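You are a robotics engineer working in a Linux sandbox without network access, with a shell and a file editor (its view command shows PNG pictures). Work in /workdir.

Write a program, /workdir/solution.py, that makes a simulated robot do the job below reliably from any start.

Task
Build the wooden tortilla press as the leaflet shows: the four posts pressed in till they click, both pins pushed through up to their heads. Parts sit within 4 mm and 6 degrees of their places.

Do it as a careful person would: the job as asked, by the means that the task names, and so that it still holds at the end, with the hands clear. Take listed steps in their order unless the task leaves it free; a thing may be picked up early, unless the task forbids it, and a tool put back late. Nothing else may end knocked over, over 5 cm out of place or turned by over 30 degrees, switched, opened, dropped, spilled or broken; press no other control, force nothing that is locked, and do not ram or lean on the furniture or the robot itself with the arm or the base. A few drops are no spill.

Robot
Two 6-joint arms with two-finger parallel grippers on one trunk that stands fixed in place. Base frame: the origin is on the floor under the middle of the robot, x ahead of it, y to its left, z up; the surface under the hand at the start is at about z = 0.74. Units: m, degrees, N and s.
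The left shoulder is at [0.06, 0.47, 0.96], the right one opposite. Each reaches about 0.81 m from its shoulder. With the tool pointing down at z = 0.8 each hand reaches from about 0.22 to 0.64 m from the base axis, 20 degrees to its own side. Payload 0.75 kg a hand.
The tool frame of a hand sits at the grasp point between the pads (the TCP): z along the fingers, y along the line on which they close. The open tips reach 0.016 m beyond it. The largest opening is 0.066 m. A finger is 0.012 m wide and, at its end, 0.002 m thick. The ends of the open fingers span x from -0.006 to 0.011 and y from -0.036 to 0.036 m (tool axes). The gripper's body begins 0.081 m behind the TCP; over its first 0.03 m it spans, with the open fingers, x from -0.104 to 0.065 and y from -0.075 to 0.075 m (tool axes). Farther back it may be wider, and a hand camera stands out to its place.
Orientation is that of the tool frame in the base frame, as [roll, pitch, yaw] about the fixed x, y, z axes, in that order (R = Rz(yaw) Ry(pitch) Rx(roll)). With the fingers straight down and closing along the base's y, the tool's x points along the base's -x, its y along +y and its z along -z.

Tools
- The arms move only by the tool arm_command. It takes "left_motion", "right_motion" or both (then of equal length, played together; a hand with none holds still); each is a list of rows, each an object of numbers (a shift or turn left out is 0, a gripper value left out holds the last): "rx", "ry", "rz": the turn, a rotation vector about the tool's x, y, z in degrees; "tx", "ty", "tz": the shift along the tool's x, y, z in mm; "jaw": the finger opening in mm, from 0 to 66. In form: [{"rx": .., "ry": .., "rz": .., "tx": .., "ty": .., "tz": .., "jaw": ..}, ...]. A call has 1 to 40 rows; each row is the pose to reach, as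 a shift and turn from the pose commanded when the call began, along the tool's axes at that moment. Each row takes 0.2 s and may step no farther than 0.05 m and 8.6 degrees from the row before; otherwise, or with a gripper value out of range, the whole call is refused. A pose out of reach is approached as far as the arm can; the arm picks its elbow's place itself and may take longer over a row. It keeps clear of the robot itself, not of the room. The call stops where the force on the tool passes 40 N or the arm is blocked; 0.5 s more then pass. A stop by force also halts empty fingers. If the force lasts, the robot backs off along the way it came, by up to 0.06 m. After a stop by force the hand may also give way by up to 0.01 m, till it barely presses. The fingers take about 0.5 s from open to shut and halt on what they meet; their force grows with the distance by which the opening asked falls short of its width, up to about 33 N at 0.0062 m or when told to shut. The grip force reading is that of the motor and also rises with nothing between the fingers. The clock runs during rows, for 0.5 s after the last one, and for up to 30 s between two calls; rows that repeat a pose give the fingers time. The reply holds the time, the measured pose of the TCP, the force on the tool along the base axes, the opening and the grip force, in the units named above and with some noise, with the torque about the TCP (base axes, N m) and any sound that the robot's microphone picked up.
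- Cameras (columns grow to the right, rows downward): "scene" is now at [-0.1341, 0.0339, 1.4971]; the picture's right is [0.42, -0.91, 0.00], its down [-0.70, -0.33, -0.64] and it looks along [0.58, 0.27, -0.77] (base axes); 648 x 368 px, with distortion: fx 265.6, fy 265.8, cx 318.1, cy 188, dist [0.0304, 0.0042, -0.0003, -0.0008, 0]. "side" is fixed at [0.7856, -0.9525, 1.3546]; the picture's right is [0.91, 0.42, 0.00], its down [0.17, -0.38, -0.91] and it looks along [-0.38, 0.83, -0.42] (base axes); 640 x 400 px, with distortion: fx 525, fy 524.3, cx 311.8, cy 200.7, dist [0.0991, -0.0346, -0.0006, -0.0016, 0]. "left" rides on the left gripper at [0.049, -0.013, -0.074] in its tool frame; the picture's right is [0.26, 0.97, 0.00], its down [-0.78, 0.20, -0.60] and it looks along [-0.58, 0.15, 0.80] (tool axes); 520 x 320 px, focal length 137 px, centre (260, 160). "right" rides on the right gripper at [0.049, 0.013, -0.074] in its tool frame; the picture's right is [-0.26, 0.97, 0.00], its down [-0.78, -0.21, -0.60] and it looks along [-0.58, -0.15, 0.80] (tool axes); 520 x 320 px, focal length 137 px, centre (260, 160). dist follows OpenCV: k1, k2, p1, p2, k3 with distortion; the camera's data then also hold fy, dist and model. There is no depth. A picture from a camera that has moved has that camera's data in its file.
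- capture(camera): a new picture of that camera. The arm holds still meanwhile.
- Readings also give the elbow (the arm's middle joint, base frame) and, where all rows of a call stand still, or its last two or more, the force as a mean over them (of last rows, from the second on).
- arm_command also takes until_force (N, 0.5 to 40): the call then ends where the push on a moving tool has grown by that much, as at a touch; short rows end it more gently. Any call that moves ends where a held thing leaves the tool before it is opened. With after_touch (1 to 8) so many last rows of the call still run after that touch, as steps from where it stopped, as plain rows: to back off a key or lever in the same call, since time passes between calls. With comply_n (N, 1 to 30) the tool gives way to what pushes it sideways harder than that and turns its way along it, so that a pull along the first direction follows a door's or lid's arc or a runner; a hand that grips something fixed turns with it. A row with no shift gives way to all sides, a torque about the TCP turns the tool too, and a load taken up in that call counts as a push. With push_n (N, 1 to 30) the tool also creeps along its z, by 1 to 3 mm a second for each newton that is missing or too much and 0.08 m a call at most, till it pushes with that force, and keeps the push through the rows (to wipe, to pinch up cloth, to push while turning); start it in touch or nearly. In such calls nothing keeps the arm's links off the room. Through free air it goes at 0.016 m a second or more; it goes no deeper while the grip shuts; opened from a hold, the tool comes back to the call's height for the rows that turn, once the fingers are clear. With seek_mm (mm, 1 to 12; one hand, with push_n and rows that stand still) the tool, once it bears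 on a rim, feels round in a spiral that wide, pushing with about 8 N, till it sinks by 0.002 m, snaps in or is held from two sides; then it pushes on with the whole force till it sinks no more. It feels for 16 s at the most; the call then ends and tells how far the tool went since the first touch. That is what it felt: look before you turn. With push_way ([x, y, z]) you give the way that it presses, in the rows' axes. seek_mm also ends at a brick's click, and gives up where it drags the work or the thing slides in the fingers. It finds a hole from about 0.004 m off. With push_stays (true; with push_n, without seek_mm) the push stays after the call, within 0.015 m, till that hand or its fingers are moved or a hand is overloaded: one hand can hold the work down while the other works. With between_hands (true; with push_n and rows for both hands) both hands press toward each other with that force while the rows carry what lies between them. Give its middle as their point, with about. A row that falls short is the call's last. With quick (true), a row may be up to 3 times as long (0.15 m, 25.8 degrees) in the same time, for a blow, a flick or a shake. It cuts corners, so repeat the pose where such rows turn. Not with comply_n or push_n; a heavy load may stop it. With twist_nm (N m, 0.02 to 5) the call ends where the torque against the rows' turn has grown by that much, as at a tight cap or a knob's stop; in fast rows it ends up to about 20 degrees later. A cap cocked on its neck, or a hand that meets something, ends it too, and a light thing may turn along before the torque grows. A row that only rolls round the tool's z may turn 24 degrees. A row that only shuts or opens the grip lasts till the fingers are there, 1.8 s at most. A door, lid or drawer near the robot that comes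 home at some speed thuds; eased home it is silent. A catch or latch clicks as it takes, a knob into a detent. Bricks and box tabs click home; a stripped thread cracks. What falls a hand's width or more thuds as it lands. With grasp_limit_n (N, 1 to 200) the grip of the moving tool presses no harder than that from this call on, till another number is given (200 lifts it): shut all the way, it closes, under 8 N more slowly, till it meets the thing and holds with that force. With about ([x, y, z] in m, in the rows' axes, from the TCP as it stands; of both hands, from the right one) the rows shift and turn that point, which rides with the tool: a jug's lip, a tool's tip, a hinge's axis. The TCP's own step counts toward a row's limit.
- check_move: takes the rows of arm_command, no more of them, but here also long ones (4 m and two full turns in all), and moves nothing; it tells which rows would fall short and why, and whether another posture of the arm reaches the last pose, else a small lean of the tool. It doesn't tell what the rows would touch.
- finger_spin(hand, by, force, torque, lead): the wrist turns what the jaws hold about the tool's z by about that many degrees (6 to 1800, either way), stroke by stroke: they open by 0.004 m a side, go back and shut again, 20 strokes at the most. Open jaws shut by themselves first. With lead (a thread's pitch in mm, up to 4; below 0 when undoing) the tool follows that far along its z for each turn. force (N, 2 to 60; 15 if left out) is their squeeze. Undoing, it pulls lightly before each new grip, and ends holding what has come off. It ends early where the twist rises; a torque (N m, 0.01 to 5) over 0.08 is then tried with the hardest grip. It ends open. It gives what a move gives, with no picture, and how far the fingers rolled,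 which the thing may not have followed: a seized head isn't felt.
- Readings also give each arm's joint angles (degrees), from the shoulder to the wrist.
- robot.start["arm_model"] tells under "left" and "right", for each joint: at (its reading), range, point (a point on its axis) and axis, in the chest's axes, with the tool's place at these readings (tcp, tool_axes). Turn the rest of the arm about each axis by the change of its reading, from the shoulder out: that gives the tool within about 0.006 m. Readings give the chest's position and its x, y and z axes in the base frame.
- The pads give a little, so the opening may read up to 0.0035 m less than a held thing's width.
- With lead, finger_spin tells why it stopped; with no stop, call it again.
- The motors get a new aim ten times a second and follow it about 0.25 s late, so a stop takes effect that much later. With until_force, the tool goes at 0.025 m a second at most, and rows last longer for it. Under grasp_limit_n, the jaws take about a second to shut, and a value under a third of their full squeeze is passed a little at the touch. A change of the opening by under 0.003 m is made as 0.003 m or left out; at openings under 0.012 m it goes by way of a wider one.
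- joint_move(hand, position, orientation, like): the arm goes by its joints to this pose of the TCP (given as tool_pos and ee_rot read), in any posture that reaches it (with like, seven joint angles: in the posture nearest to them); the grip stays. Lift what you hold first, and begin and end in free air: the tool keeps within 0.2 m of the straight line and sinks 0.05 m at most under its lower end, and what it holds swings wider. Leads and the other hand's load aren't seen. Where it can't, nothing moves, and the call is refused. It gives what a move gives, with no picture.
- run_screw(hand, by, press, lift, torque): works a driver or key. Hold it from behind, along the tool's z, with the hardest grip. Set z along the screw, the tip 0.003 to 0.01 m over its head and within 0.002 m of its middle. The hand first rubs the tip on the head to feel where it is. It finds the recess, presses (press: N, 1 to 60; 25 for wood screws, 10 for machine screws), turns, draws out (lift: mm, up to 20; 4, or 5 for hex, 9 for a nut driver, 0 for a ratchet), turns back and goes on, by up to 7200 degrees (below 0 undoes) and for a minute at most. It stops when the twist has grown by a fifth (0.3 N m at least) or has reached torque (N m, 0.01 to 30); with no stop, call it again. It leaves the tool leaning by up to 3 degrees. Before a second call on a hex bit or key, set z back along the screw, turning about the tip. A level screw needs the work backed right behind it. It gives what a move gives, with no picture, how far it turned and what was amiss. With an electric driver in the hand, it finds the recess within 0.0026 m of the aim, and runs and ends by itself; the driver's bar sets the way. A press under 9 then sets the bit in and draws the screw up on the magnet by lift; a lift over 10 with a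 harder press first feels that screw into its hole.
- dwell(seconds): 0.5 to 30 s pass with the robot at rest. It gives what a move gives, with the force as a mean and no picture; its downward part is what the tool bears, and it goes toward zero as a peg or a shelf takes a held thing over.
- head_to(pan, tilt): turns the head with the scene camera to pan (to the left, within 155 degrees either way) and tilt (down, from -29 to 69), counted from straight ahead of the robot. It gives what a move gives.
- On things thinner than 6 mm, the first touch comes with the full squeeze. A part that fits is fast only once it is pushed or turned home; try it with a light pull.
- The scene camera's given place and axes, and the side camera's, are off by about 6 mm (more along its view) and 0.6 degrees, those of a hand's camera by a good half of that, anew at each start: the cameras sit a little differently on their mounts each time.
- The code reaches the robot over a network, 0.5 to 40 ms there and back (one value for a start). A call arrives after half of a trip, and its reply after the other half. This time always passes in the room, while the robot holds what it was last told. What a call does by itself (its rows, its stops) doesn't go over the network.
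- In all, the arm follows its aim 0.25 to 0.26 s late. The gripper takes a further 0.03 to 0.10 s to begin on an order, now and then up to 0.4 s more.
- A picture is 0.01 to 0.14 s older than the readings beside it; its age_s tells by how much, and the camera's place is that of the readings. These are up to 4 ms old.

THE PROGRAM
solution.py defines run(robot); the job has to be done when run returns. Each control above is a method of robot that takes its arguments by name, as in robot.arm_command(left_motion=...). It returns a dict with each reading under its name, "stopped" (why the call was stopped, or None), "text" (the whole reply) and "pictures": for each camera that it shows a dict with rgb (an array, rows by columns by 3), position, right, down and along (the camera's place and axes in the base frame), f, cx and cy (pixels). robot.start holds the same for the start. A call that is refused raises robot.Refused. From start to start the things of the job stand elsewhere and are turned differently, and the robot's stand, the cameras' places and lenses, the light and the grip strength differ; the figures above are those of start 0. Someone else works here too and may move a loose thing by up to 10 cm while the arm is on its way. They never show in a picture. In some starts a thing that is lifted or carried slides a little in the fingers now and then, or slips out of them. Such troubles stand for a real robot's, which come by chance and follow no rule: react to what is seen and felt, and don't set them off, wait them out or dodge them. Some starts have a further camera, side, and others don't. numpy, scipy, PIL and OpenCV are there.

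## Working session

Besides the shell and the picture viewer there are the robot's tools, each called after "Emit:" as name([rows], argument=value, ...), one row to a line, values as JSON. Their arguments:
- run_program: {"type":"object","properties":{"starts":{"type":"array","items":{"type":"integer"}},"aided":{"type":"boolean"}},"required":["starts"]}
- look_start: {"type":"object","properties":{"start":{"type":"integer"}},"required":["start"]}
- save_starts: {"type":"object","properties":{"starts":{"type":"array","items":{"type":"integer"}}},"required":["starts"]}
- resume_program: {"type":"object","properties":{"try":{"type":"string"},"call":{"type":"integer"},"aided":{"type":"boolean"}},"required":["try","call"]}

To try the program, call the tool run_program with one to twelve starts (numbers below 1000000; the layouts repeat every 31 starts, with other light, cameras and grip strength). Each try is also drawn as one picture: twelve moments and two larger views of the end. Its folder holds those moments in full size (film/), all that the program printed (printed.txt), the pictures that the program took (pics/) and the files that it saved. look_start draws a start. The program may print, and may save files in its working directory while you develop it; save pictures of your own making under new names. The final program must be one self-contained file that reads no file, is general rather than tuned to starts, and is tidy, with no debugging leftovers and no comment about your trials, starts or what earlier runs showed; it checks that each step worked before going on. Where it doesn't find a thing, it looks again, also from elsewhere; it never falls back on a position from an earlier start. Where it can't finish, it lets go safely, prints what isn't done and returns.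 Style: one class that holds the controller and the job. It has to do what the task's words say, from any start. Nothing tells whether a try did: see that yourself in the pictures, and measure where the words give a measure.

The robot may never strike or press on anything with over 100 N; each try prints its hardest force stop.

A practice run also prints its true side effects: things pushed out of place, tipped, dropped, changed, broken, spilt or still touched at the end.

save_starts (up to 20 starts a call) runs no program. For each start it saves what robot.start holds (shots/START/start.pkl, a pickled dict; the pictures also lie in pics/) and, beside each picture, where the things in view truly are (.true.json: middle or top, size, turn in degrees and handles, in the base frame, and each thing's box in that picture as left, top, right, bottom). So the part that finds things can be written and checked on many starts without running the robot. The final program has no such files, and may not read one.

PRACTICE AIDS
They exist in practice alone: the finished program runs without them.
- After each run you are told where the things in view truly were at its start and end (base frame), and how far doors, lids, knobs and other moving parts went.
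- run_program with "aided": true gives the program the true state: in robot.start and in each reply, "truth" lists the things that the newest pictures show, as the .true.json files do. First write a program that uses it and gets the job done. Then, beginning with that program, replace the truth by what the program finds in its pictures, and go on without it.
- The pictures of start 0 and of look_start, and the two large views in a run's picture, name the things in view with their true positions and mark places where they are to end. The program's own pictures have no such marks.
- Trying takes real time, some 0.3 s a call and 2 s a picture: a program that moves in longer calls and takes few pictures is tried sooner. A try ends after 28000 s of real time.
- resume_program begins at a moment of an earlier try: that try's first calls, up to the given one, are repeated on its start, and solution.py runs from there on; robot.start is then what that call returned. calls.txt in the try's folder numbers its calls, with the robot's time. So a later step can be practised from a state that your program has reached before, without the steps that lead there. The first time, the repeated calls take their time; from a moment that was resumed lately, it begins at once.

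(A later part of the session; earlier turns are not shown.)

Emit:
run_program(starts=[192,193,194,195,196,197,198,199,200,201,202,203], aided=false)

```text
start 192: the program ran to its end; ended at 809 s after 523 calls; force stops 0; side effects: none; picture: runs/029_start192/film.png
truly, at the start (base frame, m): press base middle [0.446, 0.178, 0.751], turned 90.0 degrees; top plate middle [0.368, 0.468, 0.763], turned -107.0 degrees; pressure block middle [0.583, 0.038, 0.757], turned -91.0 degrees; press lever middle [0.631, 0.412, 0.752], turned -146.0 degrees; steel pin middle [0.282, -0.064, 0.764], turned -86.0 degrees; steel pin middle [0.287, -0.136, 0.764], turned -86.0 degrees; short post middle [0.28, 0.171, 0.747], turned 26.0 degrees; short post middle [0.616, -0.112, 0.747], turned 175.0 degrees; tall post middle [0.614, 0.145, 0.747], turned 171.0 degrees; tall post middle [0.38, -0.228, 0.747], turned 162.0 degrees; pin rest middle [0.29, -0.1, 0.752], turned -86.0 degrees; slotted board middle [0.52, -0.14, 0.75], turned -90.0 degrees
truly, at the end (base frame, m): press base middle [0.442, 0.18, 0.751], turned 90.0 degrees; top plate middle [0.441, 0.165, 0.785], turned 90.0 degrees; pressure block middle [0.441, 0.18, 0.813], turned 90.0 degrees; press lever middle [0.441, 0.171, 0.841], turned 90.0 degrees; steel pin middle [0.442, 0.078, 0.792], turned 90.0 degrees; steel pin middle [0.441, 0.281, 0.842], turned 90.0 degrees; short post middle [0.466, 0.078, 0.777], turned -89.0 degrees; short post middle [0.419, 0.078, 0.777], turned -90.0 degrees; tall post middle [0.417, 0.281, 0.802], turned -89.0 degrees; tall post middle [0.464, 0.281, 0.802], turned 90.0 degrees
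The tortilla press is built.

start 193: the program ran to its end; ended at 667 s after 438 calls; force stops 0; side effects: none; picture: runs/029_start193/film.png
truly, at the start (base frame, m): press base middle [0.402, 0.11, 0.751], turned -8.0 degrees; top plate middle [0.337, 0.412, 0.763], turned 110.0 degrees; pressure block middle [0.541, -0.058, 0.757], turned -175.0 degrees; press lever middle [0.625, 0.383, 0.752], turned -55.0 degrees; steel pin middle [0.286, -0.046, 0.764], turned -89.0 degrees; steel pin middle [0.288, -0.118, 0.764], turned -89.0 degrees; short post middle [0.378, -0.215, 0.747], turned 172.0 degrees; short post middle [0.309, -0.25, 0.747], turned 74.0 degrees; tall post middle [0.557, -0.199, 0.747], turned 10.0 degrees; tall post middle [0.542, -0.341, 0.747], turned 105.0 degrees; slotted board middle [0.47, -0.19, 0.75], turned -90.0 degrees; pin rest middle [0.292, -0.082, 0.752], turned -89.0 degrees; leaflet middle [0.702, 0.042, 0.873], turned -90.0 degrees
truly, at the end (base frame, m): press base middle [0.402, 0.113, 0.751], turned -8.0 degrees; top plate middle [0.387, 0.114, 0.785], turned -8.0 degrees; pressure block middle [0.402, 0.112, 0.813], turned 172.0 degrees; press lever middle [0.393, 0.114, 0.841], turned -8.0 degrees; steel pin middle [0.302, 0.127, 0.792], turned -8.0 degrees; steel pin middle [0.503, 0.099, 0.842], turned -8.0 degrees; short post middle [0.305, 0.15, 0.777], turned 173.0 degrees; short post middle [0.298, 0.104, 0.777], turned -8.0 degrees; tall post middle [0.506, 0.122, 0.802], turned -8.0 degrees; tall post middle [0.499, 0.076, 0.802], turned 172.0 degrees
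The tortilla press is built.

start 194: the program ran to its end; ended at 653 s after 449 calls; force stops 0; side effects: none; picture: runs/029_start194/film.png
truly, at the start (base frame, m): press base middle [0.364, 0.187, 0.751], turned -109.0 degrees; top plate middle [0.311, 0.512, 0.763], turned -94.0 degrees; pressure block middle [0.388, -0.159, 0.757], turned -84.0 degrees; press lever middle [0.595, 0.476, 0.752], turned 139.0 degrees; steel pin middle [0.299, -0.026, 0.764], turned -119.0 degrees; steel pin middle [0.264, -0.088, 0.764], turned -119.0 degrees; short post middle [0.325, -0.248, 0.747], turned -143.0 degrees; short post middle [0.537, 0.104, 0.747], turned -179.0 degrees; tall post middle [0.555, 0.265, 0.747], turned 127.0 degrees; tall post middle [0.611, -0.111, 0.747], turned 94.0 degrees; pin rest middle [0.286, -0.059, 0.752], turned -119.0 degrees; slotted board middle [0.485, -0.123, 0.75], turned -97.0 degrees
truly, at the end (base frame, m): press base middle [0.367, 0.186, 0.751], turned -109.0 degrees; top plate middle [0.372, 0.201, 0.785], turned -109.0 degrees; pressure block middle [0.367, 0.186, 0.813], turned -109.0 degrees; press lever middle [0.37, 0.194, 0.841], turned -109.0 degrees; steel pin middle [0.401, 0.282, 0.792], turned -109.0 degrees; steel pin middle [0.334, 0.09, 0.842], turned -109.0 degrees; short post middle [0.379, 0.289, 0.777], turned -109.0 degrees; short post middle [0.423, 0.274, 0.777], turned -109.0 degrees; tall post middle [0.356, 0.082, 0.802], turned 71.0 degrees; tall post middle [0.312, 0.098, 0.802], turned 71.0 degrees
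The tortilla press is built.

start 195: the program ran to its end; ended at 741 s after 505 calls; force stops 0; side effects: none; picture: runs/029_start195/film.png
truly, at the start (base frame, m): press base middle [0.376, 0.224, 0.751], turned 159.0 degrees; top plate middle [0.317, 0.514, 0.763], turned -91.0 degrees; pressure block middle [0.287, -0.203, 0.757], turned 45.0 degrees; press lever middle [0.614, 0.476, 0.752], turned 104.0 degrees; steel pin middle [0.278, -0.027, 0.764], turned -106.0 degrees; steel pin middle [0.259, -0.096, 0.764], turned -106.0 degrees; short post middle [0.384, -0.085, 0.747], turned 3.0 degrees; short post middle [0.426, -0.254, 0.747], turned 147.0 degrees; tall post middle [0.559, 0.034, 0.747], turned -180.0 degrees; tall post middle [0.49, 0.051, 0.747], turned 113.0 degrees; pin rest middle [0.273, -0.062, 0.752], turned -106.0 degrees; slotted board middle [0.47, -0.09, 0.75], turned -90.0 degrees
truly, at the end (base frame, m): press base middle [0.376, 0.224, 0.751], turned 159.0 degrees; top plate middle [0.391, 0.218, 0.785], turned 159.0 degrees; pressure block middle [0.376, 0.224, 0.813], turned 158.0 degrees; press lever middle [0.385, 0.22, 0.841], turned 159.0 degrees; steel pin middle [0.47, 0.187, 0.792], turned 159.0 degrees; steel pin middle [0.282, 0.26, 0.842], turned 159.0 degrees; short post middle [0.462, 0.165, 0.777], turned 159.0 degrees; short post middle [0.479, 0.209, 0.777], turned 159.0 degrees; tall post middle [0.273, 0.239, 0.802], turned -21.0 degrees; tall post middle [0.29, 0.283, 0.802], turned 159.0 degrees
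The tortilla press is built.

start 196: the program ran to its end; ended at 707 s after 471 calls; force stops 0; side effects: none; picture: runs/029_start196/film.png
truly, at the start (base frame, m): press base middle [0.437, 0.165, 0.751], turned 5.0 degrees; top plate middle [0.427, 0.447, 0.763], turned -91.0 degrees; pressure block middle [0.559, 0.027, 0.757], turned 174.0 degrees; press lever middle [0.642, 0.44, 0.752], turned 115.0 degrees; steel pin middle [0.272, -0.173, 0.764], turned -87.0 degrees; steel pin middle [0.276, -0.245, 0.764], turned -87.0 degrees; short post middle [0.439, -0.048, 0.747], turned -48.0 degrees; short post middle [0.241, 0.057, 0.747], turned -58.0 degrees; tall post middle [0.346, -0.052, 0.747], turned -146.0 degrees; tall post middle [0.445, -0.004, 0.747], turned 116.0 degrees; pin rest middle [0.279, -0.209, 0.752], turned -87.0 degrees; leaflet middle [0.734, 0.072, 0.873], turned -86.0 degrees; slotted board middle [0.47, -0.19, 0.75], turned -90.0 degrees
truly, at the end (base frame, m): press base middle [0.435, 0.171, 0.751], turned 5.0 degrees; top plate middle [0.419, 0.17, 0.785], turned 5.0 degrees; pressure block middle [0.434, 0.171, 0.813], turned -175.0 degrees; press lever middle [0.426, 0.17, 0.841], turned 5.0 degrees; steel pin middle [0.333, 0.163, 0.793], turned 5.0 degrees; steel pin middle [0.536, 0.179, 0.841], turned -175.0 degrees; short post middle [0.332, 0.186, 0.777], turned 5.0 degrees; short post middle [0.336, 0.139, 0.777], turned -175.0 degrees; tall post middle [0.538, 0.155, 0.802], turned 5.0 degrees; tall post middle [0.534, 0.202, 0.802], turned -175.0 degrees
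The tortilla press is built.

start 197: the program ran to its end; ended at 807 s after 571 calls; force stops 0; side effects: none; picture: runs/029_start197/film.png
truly, at the start (base frame, m): press base middle [0.344, 0.134, 0.751], turned -91.0 degrees; top plate middle [0.332, 0.505, 0.763], turned 111.0 degrees; pressure block middle [0.368, -0.284, 0.755], turned -65.0 degrees; press lever middle [0.573, 0.285, 0.752], turned -87.0 degrees; steel pin middle [0.253, -0.108, 0.764], turned -66.0 degrees; steel pin middle [0.282, -0.174, 0.764], turned -66.0 degrees; short post middle [0.51, 0.076, 0.747], turned 93.0 degrees; short post middle [0.62, -0.283, 0.747], turned 46.0 degrees; tall post middle [0.596, -0.177, 0.747], turned -161.0 degrees; tall post middle [0.282, -0.286, 0.747], turned -68.0 degrees; pin rest middle [0.272, -0.139, 0.752], turned -66.0 degrees; slotted board middle [0.47, -0.19, 0.75], turned -90.0 degrees; leaflet middle [0.732, 0.13, 0.873], turned -87.0 degrees
truly, at the end (base frame, m): press base middle [0.344, 0.135, 0.751], turned -91.0 degrees; top plate middle [0.346, 0.15, 0.785], turned -91.0 degrees; pressure block middle [0.346, 0.135, 0.813], turned -91.0 degrees; press lever middle [0.344, 0.144, 0.841], turned -91.0 degrees; steel pin middle [0.346, 0.236, 0.793], turned -91.0 degrees; steel pin middle [0.342, 0.033, 0.841], turned -91.0 degrees; short post middle [0.37, 0.236, 0.777], turned 89.0 degrees; short post middle [0.323, 0.237, 0.777], turned 89.0 degrees; tall post middle [0.366, 0.033, 0.802], turned -91.0 degrees; tall post middle [0.319, 0.034, 0.802], turned 89.0 degrees
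The tortilla press is built.

start 198: the program ran to its end; ended at 819 s after 525 calls; force stops 0; side effects: none; picture: runs/029_start198/film.png
truly, at the start (base frame, m): press base middle [0.343, 0.104, 0.751], turned -87.0 degrees; top plate middle [0.33, 0.453, 0.763], turned -8.0 degrees; pressure block middle [0.338, -0.339, 0.757], turned 129.0 degrees; press lever middle [0.502, 0.362, 0.752], turned -94.0 degrees; steel pin middle [0.339, -0.097, 0.764], turned -89.0 degrees; steel pin middle [0.34, -0.168, 0.764], turned -89.0 degrees; short post middle [0.595, -0.15, 0.747], turned -129.0 degrees; short post middle [0.672, -0.187, 0.747], turned -89.0 degrees; tall post middle [0.53, 0.174, 0.747], turned 132.0 degrees; tall post middle [0.281, -0.225, 0.747], turned -122.0 degrees; slotted board middle [0.47, -0.19, 0.75], turned -90.0 degrees; pin rest middle [0.344, -0.132, 0.752], turned -89.0 degrees; leaflet middle [0.736, 0.123, 0.873], turned -82.0 degrees
truly, at the end (base frame, m): press base middle [0.344, 0.105, 0.751], turned -87.0 degrees; top plate middle [0.344, 0.12, 0.785], turned -87.0 degrees; pressure block middle [0.344, 0.104, 0.813], turned -87.0 degrees; press lever middle [0.344, 0.114, 0.841], turned -87.0 degrees; steel pin middle [0.349, 0.004, 0.842], turned -87.0 degrees; steel pin middle [0.34, 0.206, 0.793], turned -87.0 degrees; short post middle [0.316, 0.205, 0.777], turned 93.0 degrees; short post middle [0.363, 0.207, 0.777], turned 92.0 degrees; tall post middle [0.372, 0.005, 0.802], turned -88.0 degrees; tall post middle [0.325, 0.003, 0.802], turned 93.0 degrees
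The tortilla press is built.

start 199: the program ran to its end; ended at 687 s after 506 calls; force stops 0; side effects: none; picture: runs/029_start199/film.png
truly, at the start (base frame, m): press base middle [0.412, 0.281, 0.751], turned 173.0 degrees; top plate middle [0.365, 0.552, 0.763], turned 108.0 degrees; pressure block middle [0.384, -0.042, 0.757], turned -94.0 degrees; press lever middle [0.549, 0.567, 0.752], turned -85.0 degrees; steel pin middle [0.305, 0.066, 0.764], turned -90.0 degrees; steel pin middle [0.305, -0.006, 0.764], turned -90.0 degrees; short post middle [0.274, -0.094, 0.747], turned -122.0 degrees; short post middle [0.588, -0.082, 0.747], turned 156.0 degrees; tall post middle [0.352, 0.143, 0.747], turned 66.0 degrees; tall post middle [0.367, -0.173, 0.747], turned 164.0 degrees; pin rest middle [0.31, 0.03, 0.752], turned -90.0 degrees; slotted board middle [0.47, 0.01, 0.75], turned -90.0 degrees; leaflet middle [0.719, 0.322, 0.873], turned -92.0 degrees
truly, at the end (base frame, m): press base middle [0.408, 0.262, 0.751], turned 179.0 degrees; top plate middle [0.424, 0.261, 0.785], turned 179.0 degrees; pressure block middle [0.408, 0.262, 0.813], turned 179.0 degrees; press lever middle [0.417, 0.262, 0.841], turned 179.0 degrees; steel pin middle [0.509, 0.26, 0.793], turned 179.0 degrees; steel pin middle [0.306, 0.264, 0.842], turned 179.0 degrees; short post middle [0.51, 0.283, 0.777], turned 180.0 degrees; short post middle [0.509, 0.236, 0.777], turned 180.0 degrees; tall post middle [0.306, 0.24, 0.802], turned 180.0 degrees; tall post middle [0.307, 0.287, 0.802], turned -180.0 degrees
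The tortilla press is built.

start 200: the program ran to its end; ended at 704 s after 473 calls; force stops 0; side effects: none; picture: runs/029_start200/film.png
truly, at the start (base frame, m): press base middle [0.359, 0.101, 0.751], turned -90.0 degrees; top plate middle [0.331, 0.391, 0.763], turned -76.0 degrees; pressure block middle [0.385, -0.128, 0.757], turned 91.0 degrees; press lever middle [0.592, 0.404, 0.752], turned -154.0 degrees; steel pin middle [0.298, -0.091, 0.764], turned -102.0 degrees; steel pin middle [0.283, -0.161, 0.764], turned -102.0 degrees; short post middle [0.562, 0.158, 0.747], turned -176.0 degrees; short post middle [0.58, -0.226, 0.747], turned -136.0 degrees; tall post middle [0.509, 0.029, 0.747], turned -146.0 degrees; tall post middle [0.316, -0.275, 0.747], turned 78.0 degrees; pin rest middle [0.295, -0.127, 0.752], turned -102.0 degrees; slotted board middle [0.495, -0.238, 0.75], turned -82.0 degrees; leaflet middle [0.727, 0.068, 0.873], turned -90.0 degrees
truly, at the end (base frame, m): press base middle [0.361, 0.101, 0.751], turned -91.0 degrees; top plate middle [0.361, 0.116, 0.785], turned -91.0 degrees; pressure block middle [0.361, 0.1, 0.813], turned 89.0 degrees; press lever middle [0.361, 0.11, 0.841], turned -91.0 degrees; steel pin middle [0.363, 0.202, 0.793], turned -92.0 degrees; steel pin middle [0.359, -0.001, 0.841], turned -91.0 degrees; short post middle [0.386, 0.202, 0.777], turned 89.0 degrees; short post middle [0.339, 0.203, 0.777], turned -91.0 degrees; tall post middle [0.383, -0.001, 0.802], turned 89.0 degrees; tall post middle [0.336, 0.0, 0.802], turned -91.0 degrees
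The tortilla press is built.

start 201: the program ran to its end; ended at 823 s after 568 calls; force stops 0; side effects: none; picture: runs/029_start201/film.png
truly, at the start (base frame, m): press base middle [0.387, 0.191, 0.751], turned -89.0 degrees; top plate middle [0.374, 0.47, 0.763], turned -73.0 degrees; pressure block middle [0.626, -0.234, 0.757], turned -139.0 degrees; press lever middle [0.577, 0.52, 0.752], turned 84.0 degrees; steel pin middle [0.311, -0.013, 0.764], turned -69.0 degrees; steel pin middle [0.336, -0.08, 0.764], turned -69.0 degrees; short post middle [0.568, 0.247, 0.747], turned -72.0 degrees; short post middle [0.598, -0.02, 0.747], turned 176.0 degrees; tall post middle [0.506, -0.271, 0.747], turned -139.0 degrees; tall post middle [0.343, -0.194, 0.747], turned -132.0 degrees; pin rest middle [0.328, -0.045, 0.752], turned -69.0 degrees; slotted board middle [0.52, -0.09, 0.75], turned -90.0 degrees
truly, at the end (base frame, m): press base middle [0.388, 0.191, 0.751], turned -89.0 degrees; top plate middle [0.389, 0.207, 0.785], turned -89.0 degrees; pressure block middle [0.389, 0.192, 0.813], turned 91.0 degrees; press lever middle [0.389, 0.2, 0.841], turned -89.0 degrees; steel pin middle [0.387, 0.293, 0.792], turned -89.0 degrees; steel pin middle [0.39, 0.09, 0.841], turned -89.0 degrees; short post middle [0.364, 0.293, 0.777], turned -90.0 degrees; short post middle [0.411, 0.293, 0.777], turned -89.0 degrees; tall post middle [0.413, 0.09, 0.802], turned -89.0 degrees; tall post middle [0.366, 0.09, 0.802], turned -89.0 degrees
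The tortilla press is built.

start 202: the program ran to its end; ended at 803 s after 544 calls; force stops 0; side effects: none; picture: runs/029_start202/film.png
truly, at the start (base frame, m): press base middle [0.379, 0.094, 0.751], turned -93.0 degrees; top plate middle [0.292, 0.378, 0.763], turned -91.0 degrees; pressure block middle [0.582, -0.27, 0.757], turned -64.0 degrees; press lever middle [0.604, 0.415, 0.752], turned 165.0 degrees; steel pin middle [0.266, -0.138, 0.764], turned -62.0 degrees; steel pin middle [0.3, -0.201, 0.764], turned -62.0 degrees; short post middle [0.391, -0.139, 0.747], turned 1.0 degrees; short post middle [0.526, 0.109, 0.747], turned 167.0 degrees; tall post middle [0.576, -0.105, 0.747], turned 177.0 degrees; tall post middle [0.286, -0.38, 0.747], turned 174.0 degrees; slotted board middle [0.47, -0.19, 0.75], turned -90.0 degrees; pin rest middle [0.287, -0.167, 0.752], turned -62.0 degrees
truly, at the end (base frame, m): press base middle [0.385, 0.09, 0.751], turned -95.0 degrees; top plate middle [0.387, 0.106, 0.785], turned -95.0 degrees; pressure block middle [0.386, 0.091, 0.813], turned 85.0 degrees; press lever middle [0.387, 0.099, 0.841], turned -95.0 degrees; steel pin middle [0.394, 0.191, 0.792], turned -95.0 degrees; steel pin middle [0.376, -0.011, 0.842], turned -95.0 degrees; short post middle [0.371, 0.193, 0.777], turned 85.0 degrees; short post middle [0.418, 0.189, 0.777], turned 85.0 degrees; tall post middle [0.4, -0.013, 0.802], turned -95.0 degrees; tall post middle [0.353, -0.009, 0.802], turned 85.0 degrees
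The tortilla press is built.

start 203: the program ran to its end; ended at 848 s after 582 calls; force stops 0; side effects: none; picture: runs/029_start203/film.png
truly, at the start (base frame, m): press base middle [0.429, 0.159, 0.751], turned 144.0 degrees; top plate middle [0.355, 0.458, 0.763], turned -103.0 degrees; pressure block middle [0.655, -0.21, 0.757], turned 111.0 degrees; press lever middle [0.674, 0.498, 0.752], turned -24.0 degrees; steel pin middle [0.331, -0.091, 0.764], turned -75.0 degrees; steel pin middle [0.35, -0.16, 0.764], turned -75.0 degrees; short post middle [0.442, -0.074, 0.747], turned 178.0 degrees; short post middle [0.608, -0.089, 0.747], turned -17.0 degrees; tall post middle [0.387, -0.309, 0.747], turned 113.0 degrees; tall post middle [0.373, -0.208, 0.755], turned 114.0 degrees; pin rest middle [0.345, -0.124, 0.752], turned -75.0 degrees; slotted board middle [0.52, -0.14, 0.75], turned -90.0 degrees
truly, at the end (base frame, m): press base middle [0.428, 0.159, 0.751], turned 144.0 degrees; top plate middle [0.441, 0.15, 0.785], turned 143.0 degrees; pressure block middle [0.429, 0.159, 0.813], turned 143.0 degrees; press lever middle [0.435, 0.154, 0.841], turned 144.0 degrees; steel pin middle [0.51, 0.099, 0.793], turned 144.0 degrees; steel pin middle [0.346, 0.22, 0.841], turned 144.0 degrees; short post middle [0.524, 0.118, 0.777], turned 144.0 degrees; short post middle [0.496, 0.08, 0.777], turned -37.0 degrees; tall post middle [0.332, 0.201, 0.802], turned 144.0 degrees; tall post middle [0.36, 0.239, 0.802], turned -37.0 degrees
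The tortilla press is built.
```

```bash
cd /workdir && cat > tmp/ends_029.txt <<'EOF'
192|442 180 751 90|441 165 785 90|441 180 813 90|441 171 841 90|442 78 792 90|441 281 842 90|466 78 777 -89|419 78 777 -90|417 281 802 -89|464 281 802 90
193|402 113 751 -8|387 114 785 -8|402 112 813 172|393 114 841 -8|302 127 792 -8|503 99 842 -8|305 150 777 173|298 104 777 -8|506 122 802 -8|499 76 802 172
194|367 186 751 -109|372 201 785 -109|367 186 813 -109|370 194 841 -109|401 282 792 -109|334 90 842 -109|379 289 777 -109|423 274 777 -109|356 82 802 71|312 98 802 71
195|376 224 751 159|391 218 785 159|376 224 813 158|385 220 841 159|470 187 792 159|282 260 842 159|462 165 777 159|479 209 777 159|273 239 802 -21|290 283 802 159
196|435 171 751 5|419 170 785 5|434 171 813 -175|426 170 841 5|333 163 793 5|536 179 841 -175|332 186 777 5|336 139 777 -175|538 155 802 5|534 202 802 -175
197|344 135 751 -91|346 150 785 -91|346 135 813 -91|344 144 841 -91|346 236 793 -91|342 33 841 -91|370 236 777 89|323 237 777 89|366 33 802 -91|319 34 802 89
198|344 105 751 -87|344 120 785 -87|344 104 813 -87|344 114 841 -87|349 4 842 -87|340 206 793 -87|316 205 777 93|363 207 777 92|372 5 802 -88|325 3 802 93
199|408 262 751 179|424 261 785 179|408 262 813 179|417 262 841 179|509 260 793 179|306 264 842 179|510 283 777 180|509 236 777 180|306 240 802 180|307 287 802 -180
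200|361 101 751 -91|361 116 785 -91|361 100 813 89|361 110 841 -91|363 202 793 -92|359 -1 841 -91|386 202 777 89|339 203 777 -91|383 -1 802 89|336 0 802 -91
201|388 191 751 -89|389 207 785 -89|389 192 813 91|389 200 841 -89|387 293 792 -89|390 90 841 -89|364 293 777 -90|411 293 777 -89|413 90 802 -89|366 90 802 -89
202|385 90 751 -95|387 106 785 -95|386 91 813 85|387 99 841 -95|394 191 792 -95|376 -11 842 -95|371 193 777 85|418 189 777 85|400 -13 802 -95|353 -9 802 85
203|428 159 751 144|441 150 785 143|429 159 813 143|435 154 841 144|510 99 793 144|346 220 841 144|524 118 777 144|496 80 777 -37|332 201 802 144|360 239 802 -37
EOF
./py dev/ends.py tmp/ends_029.txt
```

```text
192 worst 1.7 mm (tall) worst 1 deg pin axial [-0.3, 0.7]
193 worst 1.3 mm (plate) worst 1 deg pin axial [-0.4, -0.1]
194 worst 1.4 mm (short) worst 0 deg pin axial [0.6, -0.2]
195 worst 1.3 mm (pin) worst 1 deg pin axial [0.6, -0.2]
196 worst 1.6 mm (pin) worst 0 deg pin axial [0.6, -1.1]
197 worst 2.0 mm (block) worst 0 deg pin axial [-0.1, -0.5]
198 worst 1.2 mm (pin) worst 1 deg pin axial [-0.6, 1.0]
199 worst 1.1 mm (lever) worst 1 deg pin axial [-0.1, -0.5]
200 worst 1.2 mm (pin) worst 1 deg pin axial [-0.1, -0.5]
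201 worst 1.6 mm (lever) worst 1 deg pin axial [0.5, -0.1]
202 worst 1.6 mm (lever) worst 0 deg pin axial [-0.1, -0.5]
203 worst 1.8 mm (pin) worst 1 deg pin axial [0.0, -1.5]
```

Emit:
run_program(starts=[204,205,206,207,208,209,210,1211,2212,3213,4214,5215], aided=false)

```text
start 204: the program ran to its end; ended at 757 s after 502 calls; force stops 0; side effects: none; picture: runs/030_start204/film.png
truly, at the start (base frame, m): press base middle [0.534, 0.204, 0.751], turned 164.0 degrees; top plate middle [0.405, 0.53, 0.763], turned -78.0 degrees; pressure block middle [0.612, -0.278, 0.755], turned -69.0 degrees; press lever middle [0.612, 0.528, 0.752], turned 69.0 degrees; steel pin middle [0.364, 0.011, 0.764], turned -100.0 degrees; steel pin middle [0.351, -0.06, 0.764], turned -100.0 degrees; short post middle [0.335, 0.309, 0.747], turned -93.0 degrees; short post middle [0.492, -0.017, 0.747], turned -177.0 degrees; tall post middle [0.404, -0.16, 0.747], turned 105.0 degrees; tall post middle [0.519, -0.254, 0.747], turned 67.0 degrees; pin rest middle [0.362, -0.025, 0.752], turned -100.0 degrees; slotted board middle [0.57, -0.09, 0.75], turned -90.0 degrees
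truly, at the end (base frame, m): press base middle [0.531, 0.204, 0.751], turned 164.0 degrees; top plate middle [0.546, 0.199, 0.785], turned 164.0 degrees; pressure block middle [0.531, 0.204, 0.813], turned -16.0 degrees; press lever middle [0.54, 0.201, 0.841], turned 164.0 degrees; steel pin middle [0.629, 0.176, 0.792], turned 164.0 degrees; steel pin middle [0.434, 0.232, 0.842], turned 164.0 degrees; short post middle [0.622, 0.153, 0.777], turned 165.0 degrees; short post middle [0.635, 0.199, 0.777], turned 164.0 degrees; tall post middle [0.427, 0.21, 0.802], turned 164.0 degrees; tall post middle [0.44, 0.255, 0.802], turned 164.0 degrees
The tortilla press is built.

start 205: the program ran to its end; ended at 794 s after 529 calls; force stops 0; side effects: none; picture: runs/030_start205/film.png
truly, at the start (base frame, m): press base middle [0.347, 0.329, 0.751], turned 65.0 degrees; top plate middle [0.38, 0.63, 0.763], turned -119.0 degrees; pressure block middle [0.6, 0.052, 0.757], turned 57.0 degrees; press lever middle [0.562, 0.55, 0.752], turned -87.0 degrees; steel pin middle [0.285, 0.06, 0.764], turned -89.0 degrees; steel pin middle [0.287, -0.012, 0.764], turned -89.0 degrees; short post middle [0.356, -0.087, 0.747], turned -74.0 degrees; short post middle [0.552, 0.356, 0.747], turned -169.0 degrees; tall post middle [0.286, 0.135, 0.747], turned 90.0 degrees; tall post middle [0.25, -0.071, 0.747], turned 28.0 degrees; pin rest middle [0.291, 0.024, 0.752], turned -89.0 degrees; slotted board middle [0.47, 0.01, 0.75], turned -90.0 degrees; leaflet middle [0.721, 0.378, 0.873], turned -85.0 degrees
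truly, at the end (base frame, m): press base middle [0.345, 0.331, 0.751], turned 66.0 degrees; top plate middle [0.339, 0.317, 0.785], turned 65.0 degrees; pressure block middle [0.345, 0.332, 0.813], turned -115.0 degrees; press lever middle [0.341, 0.323, 0.841], turned 66.0 degrees; steel pin middle [0.387, 0.424, 0.841], turned 66.0 degrees; steel pin middle [0.303, 0.239, 0.792], turned 66.0 degrees; short post middle [0.324, 0.229, 0.777], turned 66.0 degrees; short post middle [0.282, 0.248, 0.777], turned 66.0 degrees; tall post middle [0.365, 0.433, 0.802], turned -114.0 degrees; tall post middle [0.408, 0.414, 0.802], turned -115.0 degrees
The tortilla press is built.

start 206: the program ran to its end; ended at 845 s after 548 calls; force stops 0; side effects: none; picture: runs/030_start206/film.png
truly, at the start (base frame, m): press base middle [0.471, 0.28, 0.751], turned 9.0 degrees; top plate middle [0.382, 0.558, 0.763], turned -83.0 degrees; pressure block middle [0.44, -0.108, 0.76], turned -7.0 degrees; press lever middle [0.546, 0.666, 0.752], turned 100.0 degrees; steel pin middle [0.33, -0.019, 0.764], turned -106.0 degrees; steel pin middle [0.311, -0.088, 0.764], turned -106.0 degrees; short post middle [0.532, 0.114, 0.747], turned 177.0 degrees; short post middle [0.368, 0.095, 0.747], turned -101.0 degrees; tall post middle [0.331, 0.133, 0.747], turned 79.0 degrees; tall post middle [0.6, 0.117, 0.747], turned 132.0 degrees; pin rest middle [0.325, -0.055, 0.752], turned -106.0 degrees; slotted board middle [0.52, -0.04, 0.75], turned -90.0 degrees
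truly, at the end (base frame, m): press base middle [0.47, 0.282, 0.751], turned 8.0 degrees; top plate middle [0.455, 0.28, 0.785], turned 8.0 degrees; pressure block middle [0.471, 0.282, 0.813], turned -172.0 degrees; press lever middle [0.461, 0.281, 0.841], turned 8.0 degrees; steel pin middle [0.37, 0.267, 0.793], turned 8.0 degrees; steel pin middle [0.571, 0.296, 0.841], turned 8.0 degrees; short post middle [0.367, 0.29, 0.777], turned 8.0 degrees; short post middle [0.373, 0.244, 0.777], turned -171.0 degrees; tall post middle [0.574, 0.273, 0.802], turned 9.0 degrees; tall post middle [0.567, 0.32, 0.802], turned 9.0 degrees
The tortilla press is built.

start 207: the program ran to its end; ended at 937 s after 626 calls; force stops 0; side effects: none; picture: runs/030_start207/film.png
truly, at the start (base frame, m): press base middle [0.44, 0.2, 0.751], turned -90.0 degrees; top plate middle [0.403, 0.487, 0.763], turned 77.0 degrees; pressure block middle [0.575, -0.185, 0.759], turned -9.0 degrees; press lever middle [0.584, 0.292, 0.752], turned 80.0 degrees; steel pin middle [0.283, -0.051, 0.764], turned -87.0 degrees; steel pin middle [0.287, -0.122, 0.764], turned -87.0 degrees; short post middle [0.312, 0.276, 0.747], turned -80.0 degrees; short post middle [0.604, -0.006, 0.747], turned -117.0 degrees; tall post middle [0.604, 0.093, 0.747], turned -5.0 degrees; tall post middle [0.615, -0.08, 0.747], turned -9.0 degrees; pin rest middle [0.29, -0.086, 0.752], turned -87.0 degrees; slotted board middle [0.487, -0.071, 0.75], turned -89.0 degrees; leaflet middle [0.778, 0.146, 0.873], turned -90.0 degrees
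truly, at the end (base frame, m): press base middle [0.446, 0.23, 0.751], turned -90.0 degrees; top plate middle [0.446, 0.246, 0.785], turned -90.0 degrees; pressure block middle [0.445, 0.23, 0.813], turned -90.0 degrees; press lever middle [0.446, 0.239, 0.841], turned -89.0 degrees; steel pin middle [0.446, 0.331, 0.792], turned -90.0 degrees; steel pin middle [0.446, 0.128, 0.842], turned -90.0 degrees; short post middle [0.422, 0.331, 0.777], turned -90.0 degrees; short post middle [0.469, 0.331, 0.777], turned -90.0 degrees; tall post middle [0.47, 0.128, 0.802], turned -90.0 degrees; tall post middle [0.423, 0.128, 0.802], turned -90.0 degrees
The tortilla press is built.

start 208: the program ran to its end; ended at 750 s after 485 calls; force stops 0; side effects: none; picture: runs/030_start208/film.png
truly, at the start (base frame, m): press base middle [0.51, 0.171, 0.751], turned 90.0 degrees; top plate middle [0.379, 0.488, 0.763], turned -164.0 degrees; pressure block middle [0.547, -0.26, 0.757], turned 170.0 degrees; press lever middle [0.662, 0.582, 0.752], turned -108.0 degrees; steel pin middle [0.323, -0.038, 0.764], turned -79.0 degrees; steel pin middle [0.337, -0.109, 0.764], turned -79.0 degrees; short post middle [0.55, 0.356, 0.747], turned -138.0 degrees; short post middle [0.325, 0.099, 0.747], turned -33.0 degrees; tall post middle [0.416, -0.158, 0.747], turned -177.0 degrees; tall post middle [0.683, -0.175, 0.747], turned 155.0 degrees; pin rest middle [0.335, -0.073, 0.752], turned -79.0 degrees; slotted board middle [0.52, -0.09, 0.75], turned -90.0 degrees; leaflet middle [0.748, 0.18, 0.873], turned -94.0 degrees
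truly, at the end (base frame, m): press base middle [0.508, 0.172, 0.751], turned 91.0 degrees; top plate middle [0.509, 0.156, 0.785], turned 91.0 degrees; pressure block middle [0.508, 0.172, 0.813], turned -89.0 degrees; press lever middle [0.508, 0.163, 0.841], turned 91.0 degrees; steel pin middle [0.51, 0.071, 0.793], turned 91.0 degrees; steel pin middle [0.506, 0.273, 0.842], turned 91.0 degrees; short post middle [0.487, 0.07, 0.777], turned 92.0 degrees; short post middle [0.534, 0.071, 0.777], turned -89.0 degrees; tall post middle [0.53, 0.274, 0.802], turned 91.0 degrees; tall post middle [0.483, 0.273, 0.802], turned -89.0 degrees
The tortilla press is built.

start 209: the program ran to its end; ended at 723 s after 507 calls; force stops 0; side effects: none; picture: runs/030_start209/film.png
truly, at the start (base frame, m): press base middle [0.412, 0.182, 0.751], turned -93.0 degrees; top plate middle [0.344, 0.45, 0.763], turned -83.0 degrees; pressure block middle [0.386, -0.329, 0.757], turned -152.0 degrees; press lever middle [0.597, 0.468, 0.752], turned 89.0 degrees; steel pin middle [0.317, -0.079, 0.764], turned -92.0 degrees; steel pin middle [0.315, -0.15, 0.764], turned -92.0 degrees; short post middle [0.381, -0.23, 0.747], turned 83.0 degrees; short post middle [0.594, 0.061, 0.747], turned -116.0 degrees; tall post middle [0.461, -0.008, 0.747], turned -88.0 degrees; tall post middle [0.662, -0.257, 0.747], turned -72.0 degrees; pin rest middle [0.321, -0.115, 0.752], turned -92.0 degrees; slotted board middle [0.52, -0.14, 0.75], turned -90.0 degrees
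truly, at the end (base frame, m): press base middle [0.413, 0.182, 0.751], turned -92.0 degrees; top plate middle [0.415, 0.197, 0.785], turned -92.0 degrees; pressure block middle [0.414, 0.182, 0.813], turned -92.0 degrees; press lever middle [0.413, 0.191, 0.841], turned -92.0 degrees; steel pin middle [0.417, 0.283, 0.793], turned -92.0 degrees; steel pin middle [0.409, 0.081, 0.842], turned -92.0 degrees; short post middle [0.394, 0.284, 0.777], turned 87.0 degrees; short post middle [0.441, 0.282, 0.777], turned 88.0 degrees; tall post middle [0.433, 0.08, 0.802], turned 88.0 degrees; tall post middle [0.386, 0.081, 0.802], turned 88.0 degrees
The tortilla press is built.

start 210: the program ran to its end; ended at 748 s after 509 calls; force stops 0; side effects: none; picture: runs/030_start210/film.png
truly, at the start (base frame, m): press base middle [0.339, 0.256, 0.751], turned 1.0 degrees; top plate middle [0.312, 0.633, 0.763], turned 67.0 degrees; pressure block middle [0.519, -0.161, 0.757], turned 170.0 degrees; press lever middle [0.501, 0.512, 0.752], turned 75.0 degrees; steel pin middle [0.255, 0.076, 0.764], turned -71.0 degrees; steel pin middle [0.278, 0.008, 0.764], turned -71.0 degrees; short post middle [0.517, 0.215, 0.747], turned 170.0 degrees; short post middle [0.213, -0.017, 0.747], turned -22.0 degrees; tall post middle [0.513, 0.073, 0.747], turned 25.0 degrees; tall post middle [0.349, -0.189, 0.747], turned -17.0 degrees; slotted board middle [0.42, 0.01, 0.75], turned -90.0 degrees; pin rest middle [0.271, 0.043, 0.752], turned -71.0 degrees; leaflet middle [0.679, 0.309, 0.873], turned -93.0 degrees
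truly, at the end (base frame, m): press base middle [0.337, 0.269, 0.751], turned 0.0 degrees; top plate middle [0.322, 0.27, 0.785], turned -1.0 degrees; pressure block middle [0.338, 0.269, 0.813], turned 179.0 degrees; press lever middle [0.328, 0.27, 0.841], turned 0.0 degrees; steel pin middle [0.236, 0.27, 0.792], turned 0.0 degrees; steel pin middle [0.439, 0.269, 0.842], turned -1.0 degrees; short post middle [0.235, 0.247, 0.777], turned 0.0 degrees; short post middle [0.236, 0.294, 0.777], turned 180.0 degrees; tall post middle [0.439, 0.292, 0.802], turned 0.0 degrees; tall post middle [0.438, 0.245, 0.802], turned 0.0 degrees
The tortilla press is built.

start 1211: the program ran to its end; ended at 755 s after 495 calls; force stops 0; side effects: none; picture: runs/030_start1211/film.png
truly, at the start (base frame, m): press base middle [0.334, 0.203, 0.751], turned -90.0 degrees; top plate middle [0.28, 0.506, 0.763], turned -98.0 degrees; pressure block middle [0.509, 0.143, 0.757], turned -77.0 degrees; press lever middle [0.445, 0.536, 0.752], turned -108.0 degrees; steel pin middle [0.266, -0.006, 0.764], turned -96.0 degrees; steel pin middle [0.258, -0.078, 0.764], turned -96.0 degrees; short post middle [0.502, 0.237, 0.747], turned -83.0 degrees; short post middle [0.565, -0.09, 0.747], turned 13.0 degrees; tall post middle [0.276, -0.182, 0.747], turned -132.0 degrees; tall post middle [0.418, 0.047, 0.747], turned 83.0 degrees; pin rest middle [0.267, -0.043, 0.752], turned -96.0 degrees; slotted board middle [0.42, -0.09, 0.75], turned -90.0 degrees; leaflet middle [0.685, 0.2, 0.873], turned -97.0 degrees
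truly, at the end (base frame, m): press base middle [0.337, 0.202, 0.751], turned -90.0 degrees; top plate middle [0.338, 0.218, 0.785], turned -91.0 degrees; pressure block middle [0.337, 0.203, 0.813], turned 89.0 degrees; press lever middle [0.337, 0.212, 0.841], turned -90.0 degrees; steel pin middle [0.338, 0.304, 0.792], turned -90.0 degrees; steel pin middle [0.337, 0.101, 0.841], turned -90.0 degrees; short post middle [0.362, 0.304, 0.777], turned 90.0 degrees; short post middle [0.315, 0.304, 0.777], turned 90.0 degrees; tall post middle [0.313, 0.101, 0.802], turned -91.0 degrees; tall post middle [0.36, 0.101, 0.802], turned 90.0 degrees
The tortilla press is built.

start 2212: the program ran to its end; ended at 738 s after 488 calls; force stops 0; side effects: none; picture: runs/030_start2212/film.png
truly, at the start (base frame, m): press base middle [0.344, 0.134, 0.751], turned -91.0 degrees; top plate middle [0.332, 0.505, 0.763], turned 111.0 degrees; pressure block middle [0.368, -0.284, 0.755], turned -65.0 degrees; press lever middle [0.573, 0.285, 0.752], turned -87.0 degrees; steel pin middle [0.253, -0.108, 0.764], turned -66.0 degrees; steel pin middle [0.282, -0.174, 0.764], turned -66.0 degrees; short post middle [0.51, 0.076, 0.747], turned 93.0 degrees; short post middle [0.62, -0.283, 0.747], turned 46.0 degrees; tall post middle [0.596, -0.177, 0.747], turned -161.0 degrees; tall post middle [0.282, -0.286, 0.747], turned -68.0 degrees; pin rest middle [0.272, -0.139, 0.752], turned -66.0 degrees; slotted board middle [0.47, -0.19, 0.75], turned -90.0 degrees; leaflet middle [0.732, 0.13, 0.873], turned -87.0 degrees
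truly, at the end (base frame, m): press base middle [0.344, 0.134, 0.751], turned -91.0 degrees; top plate middle [0.344, 0.151, 0.785], turned -91.0 degrees; pressure block middle [0.343, 0.135, 0.813], turned 89.0 degrees; press lever middle [0.343, 0.143, 0.841], turned -90.0 degrees; steel pin middle [0.345, 0.236, 0.793], turned -90.0 degrees; steel pin middle [0.342, 0.033, 0.841], turned -91.0 degrees; short post middle [0.369, 0.236, 0.777], turned 90.0 degrees; short post middle [0.322, 0.236, 0.777], turned 89.0 degrees; tall post middle [0.366, 0.033, 0.802], turned -90.0 degrees; tall post middle [0.319, 0.033, 0.802], turned -91.0 degrees
The tortilla press is built.

start 3213: the program ran to its end; ended at 843 s after 550 calls; force stops 0; side effects: none; picture: runs/030_start3213/film.png
truly, at the start (base frame, m): press base middle [0.471, 0.28, 0.751], turned 9.0 degrees; top plate middle [0.382, 0.558, 0.763], turned -83.0 degrees; pressure block middle [0.44, -0.108, 0.76], turned -7.0 degrees; press lever middle [0.546, 0.666, 0.752], turned 100.0 degrees; steel pin middle [0.33, -0.019, 0.764], turned -106.0 degrees; steel pin middle [0.311, -0.088, 0.764], turned -106.0 degrees; short post middle [0.532, 0.114, 0.747], turned 177.0 degrees; short post middle [0.368, 0.095, 0.747], turned -101.0 degrees; tall post middle [0.331, 0.133, 0.747], turned 79.0 degrees; tall post middle [0.6, 0.117, 0.747], turned 132.0 degrees; pin rest middle [0.325, -0.055, 0.752], turned -106.0 degrees; slotted board middle [0.52, -0.04, 0.75], turned -90.0 degrees; leaflet middle [0.784, 0.261, 0.873], turned -88.0 degrees
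truly, at the end (base frame, m): press base middle [0.47, 0.283, 0.751], turned 9.0 degrees; top plate middle [0.455, 0.281, 0.785], turned 9.0 degrees; pressure block middle [0.47, 0.283, 0.813], turned -172.0 degrees; press lever middle [0.461, 0.282, 0.841], turned 9.0 degrees; steel pin middle [0.37, 0.268, 0.792], turned 9.0 degrees; steel pin middle [0.57, 0.299, 0.841], turned 9.0 degrees; short post middle [0.366, 0.291, 0.777], turned 9.0 degrees; short post middle [0.373, 0.244, 0.777], turned 9.0 degrees; tall post middle [0.574, 0.276, 0.802], turned 10.0 degrees; tall post middle [0.566, 0.322, 0.802], turned 9.0 degrees
The tortilla press is built.

start 4214: the program ran to its end; ended at 699 s after 484 calls; force stops 0; side effects: none; picture: runs/030_start4214/film.png
truly, at the start (base frame, m): press base middle [0.448, 0.246, 0.751], turned -91.0 degrees; top plate middle [0.422, 0.597, 0.763], turned -101.0 degrees; pressure block middle [0.586, 0.21, 0.757], turned -38.0 degrees; press lever middle [0.374, 0.428, 0.752], turned 173.0 degrees; steel pin middle [0.357, 0.017, 0.764], turned -82.0 degrees; steel pin middle [0.368, -0.054, 0.764], turned -81.0 degrees; short post middle [0.296, 0.142, 0.747], turned 173.0 degrees; short post middle [0.516, -0.207, 0.747], turned 44.0 degrees; tall post middle [0.582, 0.322, 0.747], turned 175.0 degrees; tall post middle [0.362, -0.215, 0.747], turned 65.0 degrees; pin rest middle [0.367, -0.018, 0.752], turned -82.0 degrees; slotted board middle [0.52, -0.04, 0.75], turned -90.0 degrees; leaflet middle [0.756, 0.335, 0.873], turned -91.0 degrees
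truly, at the end (base frame, m): press base middle [0.45, 0.246, 0.751], turned -90.0 degrees; top plate middle [0.451, 0.261, 0.785], turned -90.0 degrees; pressure block middle [0.451, 0.246, 0.813], turned 90.0 degrees; press lever middle [0.451, 0.255, 0.841], turned -90.0 degrees; steel pin middle [0.451, 0.347, 0.792], turned -90.0 degrees; steel pin middle [0.449, 0.145, 0.842], turned -91.0 degrees; short post middle [0.475, 0.347, 0.777], turned -90.0 degrees; short post middle [0.428, 0.348, 0.777], turned -90.0 degrees; tall post middle [0.473, 0.144, 0.802], turned 90.0 degrees; tall post middle [0.426, 0.145, 0.802], turned 90.0 degrees
The tortilla press is built.

start 5215: the program ran to its end; ended at 709 s after 477 calls; force stops 0; side effects: none; picture: runs/030_start5215/film.png
truly, at the start (base frame, m): press base middle [0.402, 0.11, 0.751], turned -8.0 degrees; top plate middle [0.337, 0.412, 0.763], turned 110.0 degrees; pressure block middle [0.541, -0.058, 0.757], turned -175.0 degrees; press lever middle [0.625, 0.383, 0.752], turned -55.0 degrees; steel pin middle [0.286, -0.046, 0.764], turned -89.0 degrees; steel pin middle [0.288, -0.118, 0.764], turned -89.0 degrees; short post middle [0.378, -0.215, 0.747], turned 172.0 degrees; short post middle [0.309, -0.25, 0.747], turned 74.0 degrees; tall post middle [0.557, -0.199, 0.747], turned 10.0 degrees; tall post middle [0.542, -0.341, 0.747], turned 105.0 degrees; pin rest middle [0.292, -0.082, 0.752], turned -89.0 degrees; slotted board middle [0.47, -0.19, 0.75], turned -90.0 degrees; leaflet middle [0.702, 0.042, 0.873], turned -90.0 degrees
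truly, at the end (base frame, m): press base middle [0.402, 0.115, 0.751], turned -8.0 degrees; top plate middle [0.387, 0.117, 0.785], turned -8.0 degrees; pressure block middle [0.402, 0.115, 0.813], turned -8.0 degrees; press lever middle [0.393, 0.116, 0.841], turned -8.0 degrees; steel pin middle [0.302, 0.129, 0.792], turned -8.0 degrees; steel pin middle [0.503, 0.101, 0.841], turned -8.0 degrees; short post middle [0.305, 0.153, 0.777], turned 172.0 degrees; short post middle [0.298, 0.106, 0.777], turned -8.0 degrees; tall post middle [0.506, 0.124, 0.802], turned -8.0 degrees; tall post middle [0.499, 0.077, 0.802], turned 172.0 degrees
The tortilla press is built.
```

```bash
cd /workdir && cat > tmp/ends_030.txt <<'EOF'
204|531 204 751 164|546 199 785 164|531 204 813 -16|540 201 841 164|629 176 792 164|434 232 842 164|622 153 777 165|635 199 777 164|427 210 802 164|440 255 802 164
205|345 331 751 66|339 317 785 65|345 332 813 -115|341 323 841 66|387 424 841 66|303 239 792 66|324 229 777 66|282 248 777 66|365 433 802 -114|408 414 802 -115
206|470 282 751 8|455 280 785 8|471 282 813 -172|461 281 841 8|370 267 793 8|571 296 841 8|367 290 777 8|373 244 777 -171|574 273 802 9|567 320 802 9
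207|446 230 751 -90|446 246 785 -90|445 230 813 -90|446 239 841 -89|446 331 792 -90|446 128 842 -90|422 331 777 -90|469 331 777 -90|470 128 802 -90|423 128 802 -90
208|508 172 751 91|509 156 785 91|508 172 813 -89|508 163 841 91|510 71 793 91|506 273 842 91|487 70 777 92|534 71 777 -89|530 274 802 91|483 273 802 -89
209|413 182 751 -92|415 197 785 -92|414 182 813 -92|413 191 841 -92|417 283 793 -92|409 81 842 -92|394 284 777 87|441 282 777 88|433 80 802 88|386 81 802 88
210|337 269 751 0|322 270 785 -1|338 269 813 179|328 270 841 0|236 270 792 0|439 269 842 -1|235 247 777 0|236 294 777 180|439 292 802 0|438 245 802 0
1211|337 202 751 -90|338 218 785 -91|337 203 813 89|337 212 841 -90|338 304 792 -90|337 101 841 -90|362 304 777 90|315 304 777 90|313 101 802 -91|360 101 802 90
2212|344 134 751 -91|344 151 785 -91|343 135 813 89|343 143 841 -90|345 236 793 -90|342 33 841 -91|369 236 777 90|322 236 777 89|366 33 802 -90|319 33 802 -91
3213|470 283 751 9|455 281 785 9|470 283 813 -172|461 282 841 9|370 268 792 9|570 299 841 9|366 291 777 9|373 244 777 9|574 276 802 10|566 322 802 9
4214|450 246 751 -90|451 261 785 -90|451 246 813 90|451 255 841 -90|451 347 792 -90|449 145 842 -91|475 347 777 -90|428 348 777 -90|473 144 802 90|426 145 802 90
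5215|402 115 751 -8|387 117 785 -8|402 115 813 -8|393 116 841 -8|302 129 792 -8|503 101 841 -8|305 153 777 172|298 106 777 -8|506 124 802 -8|499 77 802 172
EOF
./py dev/ends.py tmp/ends_030.txt; ls runs/030_start207/film
```

```text
204 worst 1.1 mm (pin) worst 1 deg pin axial [-0.4, -0.5]
205 worst 1.4 mm (pin) worst 1 deg pin axial [-0.8, 0.6]
206 worst 1.5 mm (short) worst 1 deg pin axial [-1.2, -0.5]
207 worst 1.3 mm (pin) worst 1 deg pin axial [-0.3, -0.3]
208 worst 1.1 mm (lever) worst 1 deg pin axial [-0.5, -0.1]
209 worst 1.6 mm (plate) worst 1 deg pin axial [0.2, -0.8]
210 worst 1.7 mm (short) worst 1 deg pin axial [0.7, -0.3]
1211 worst 1.5 mm (short) worst 1 deg pin axial [0.7, -0.3]
2212 worst 1.6 mm (lever) worst 1 deg pin axial [-1.1, -0.5]
3213 worst 1.3 mm (pin) worst 1 deg pin axial [0.5, -0.1]
4214 worst 1.7 mm (short) worst 1 deg pin axial [0.7, -1.3]
5215 worst 1.3 mm (pin) worst 0 deg pin axial [-0.4, -0.1]
00_0s.png
01_44s.png
02_73s.png
03_125s.png
04_165s.png
05_208s.png
06_267s.png
07_343s.png
08_464s.png
09_643s.png
10_793s.png
11_937s.png
```

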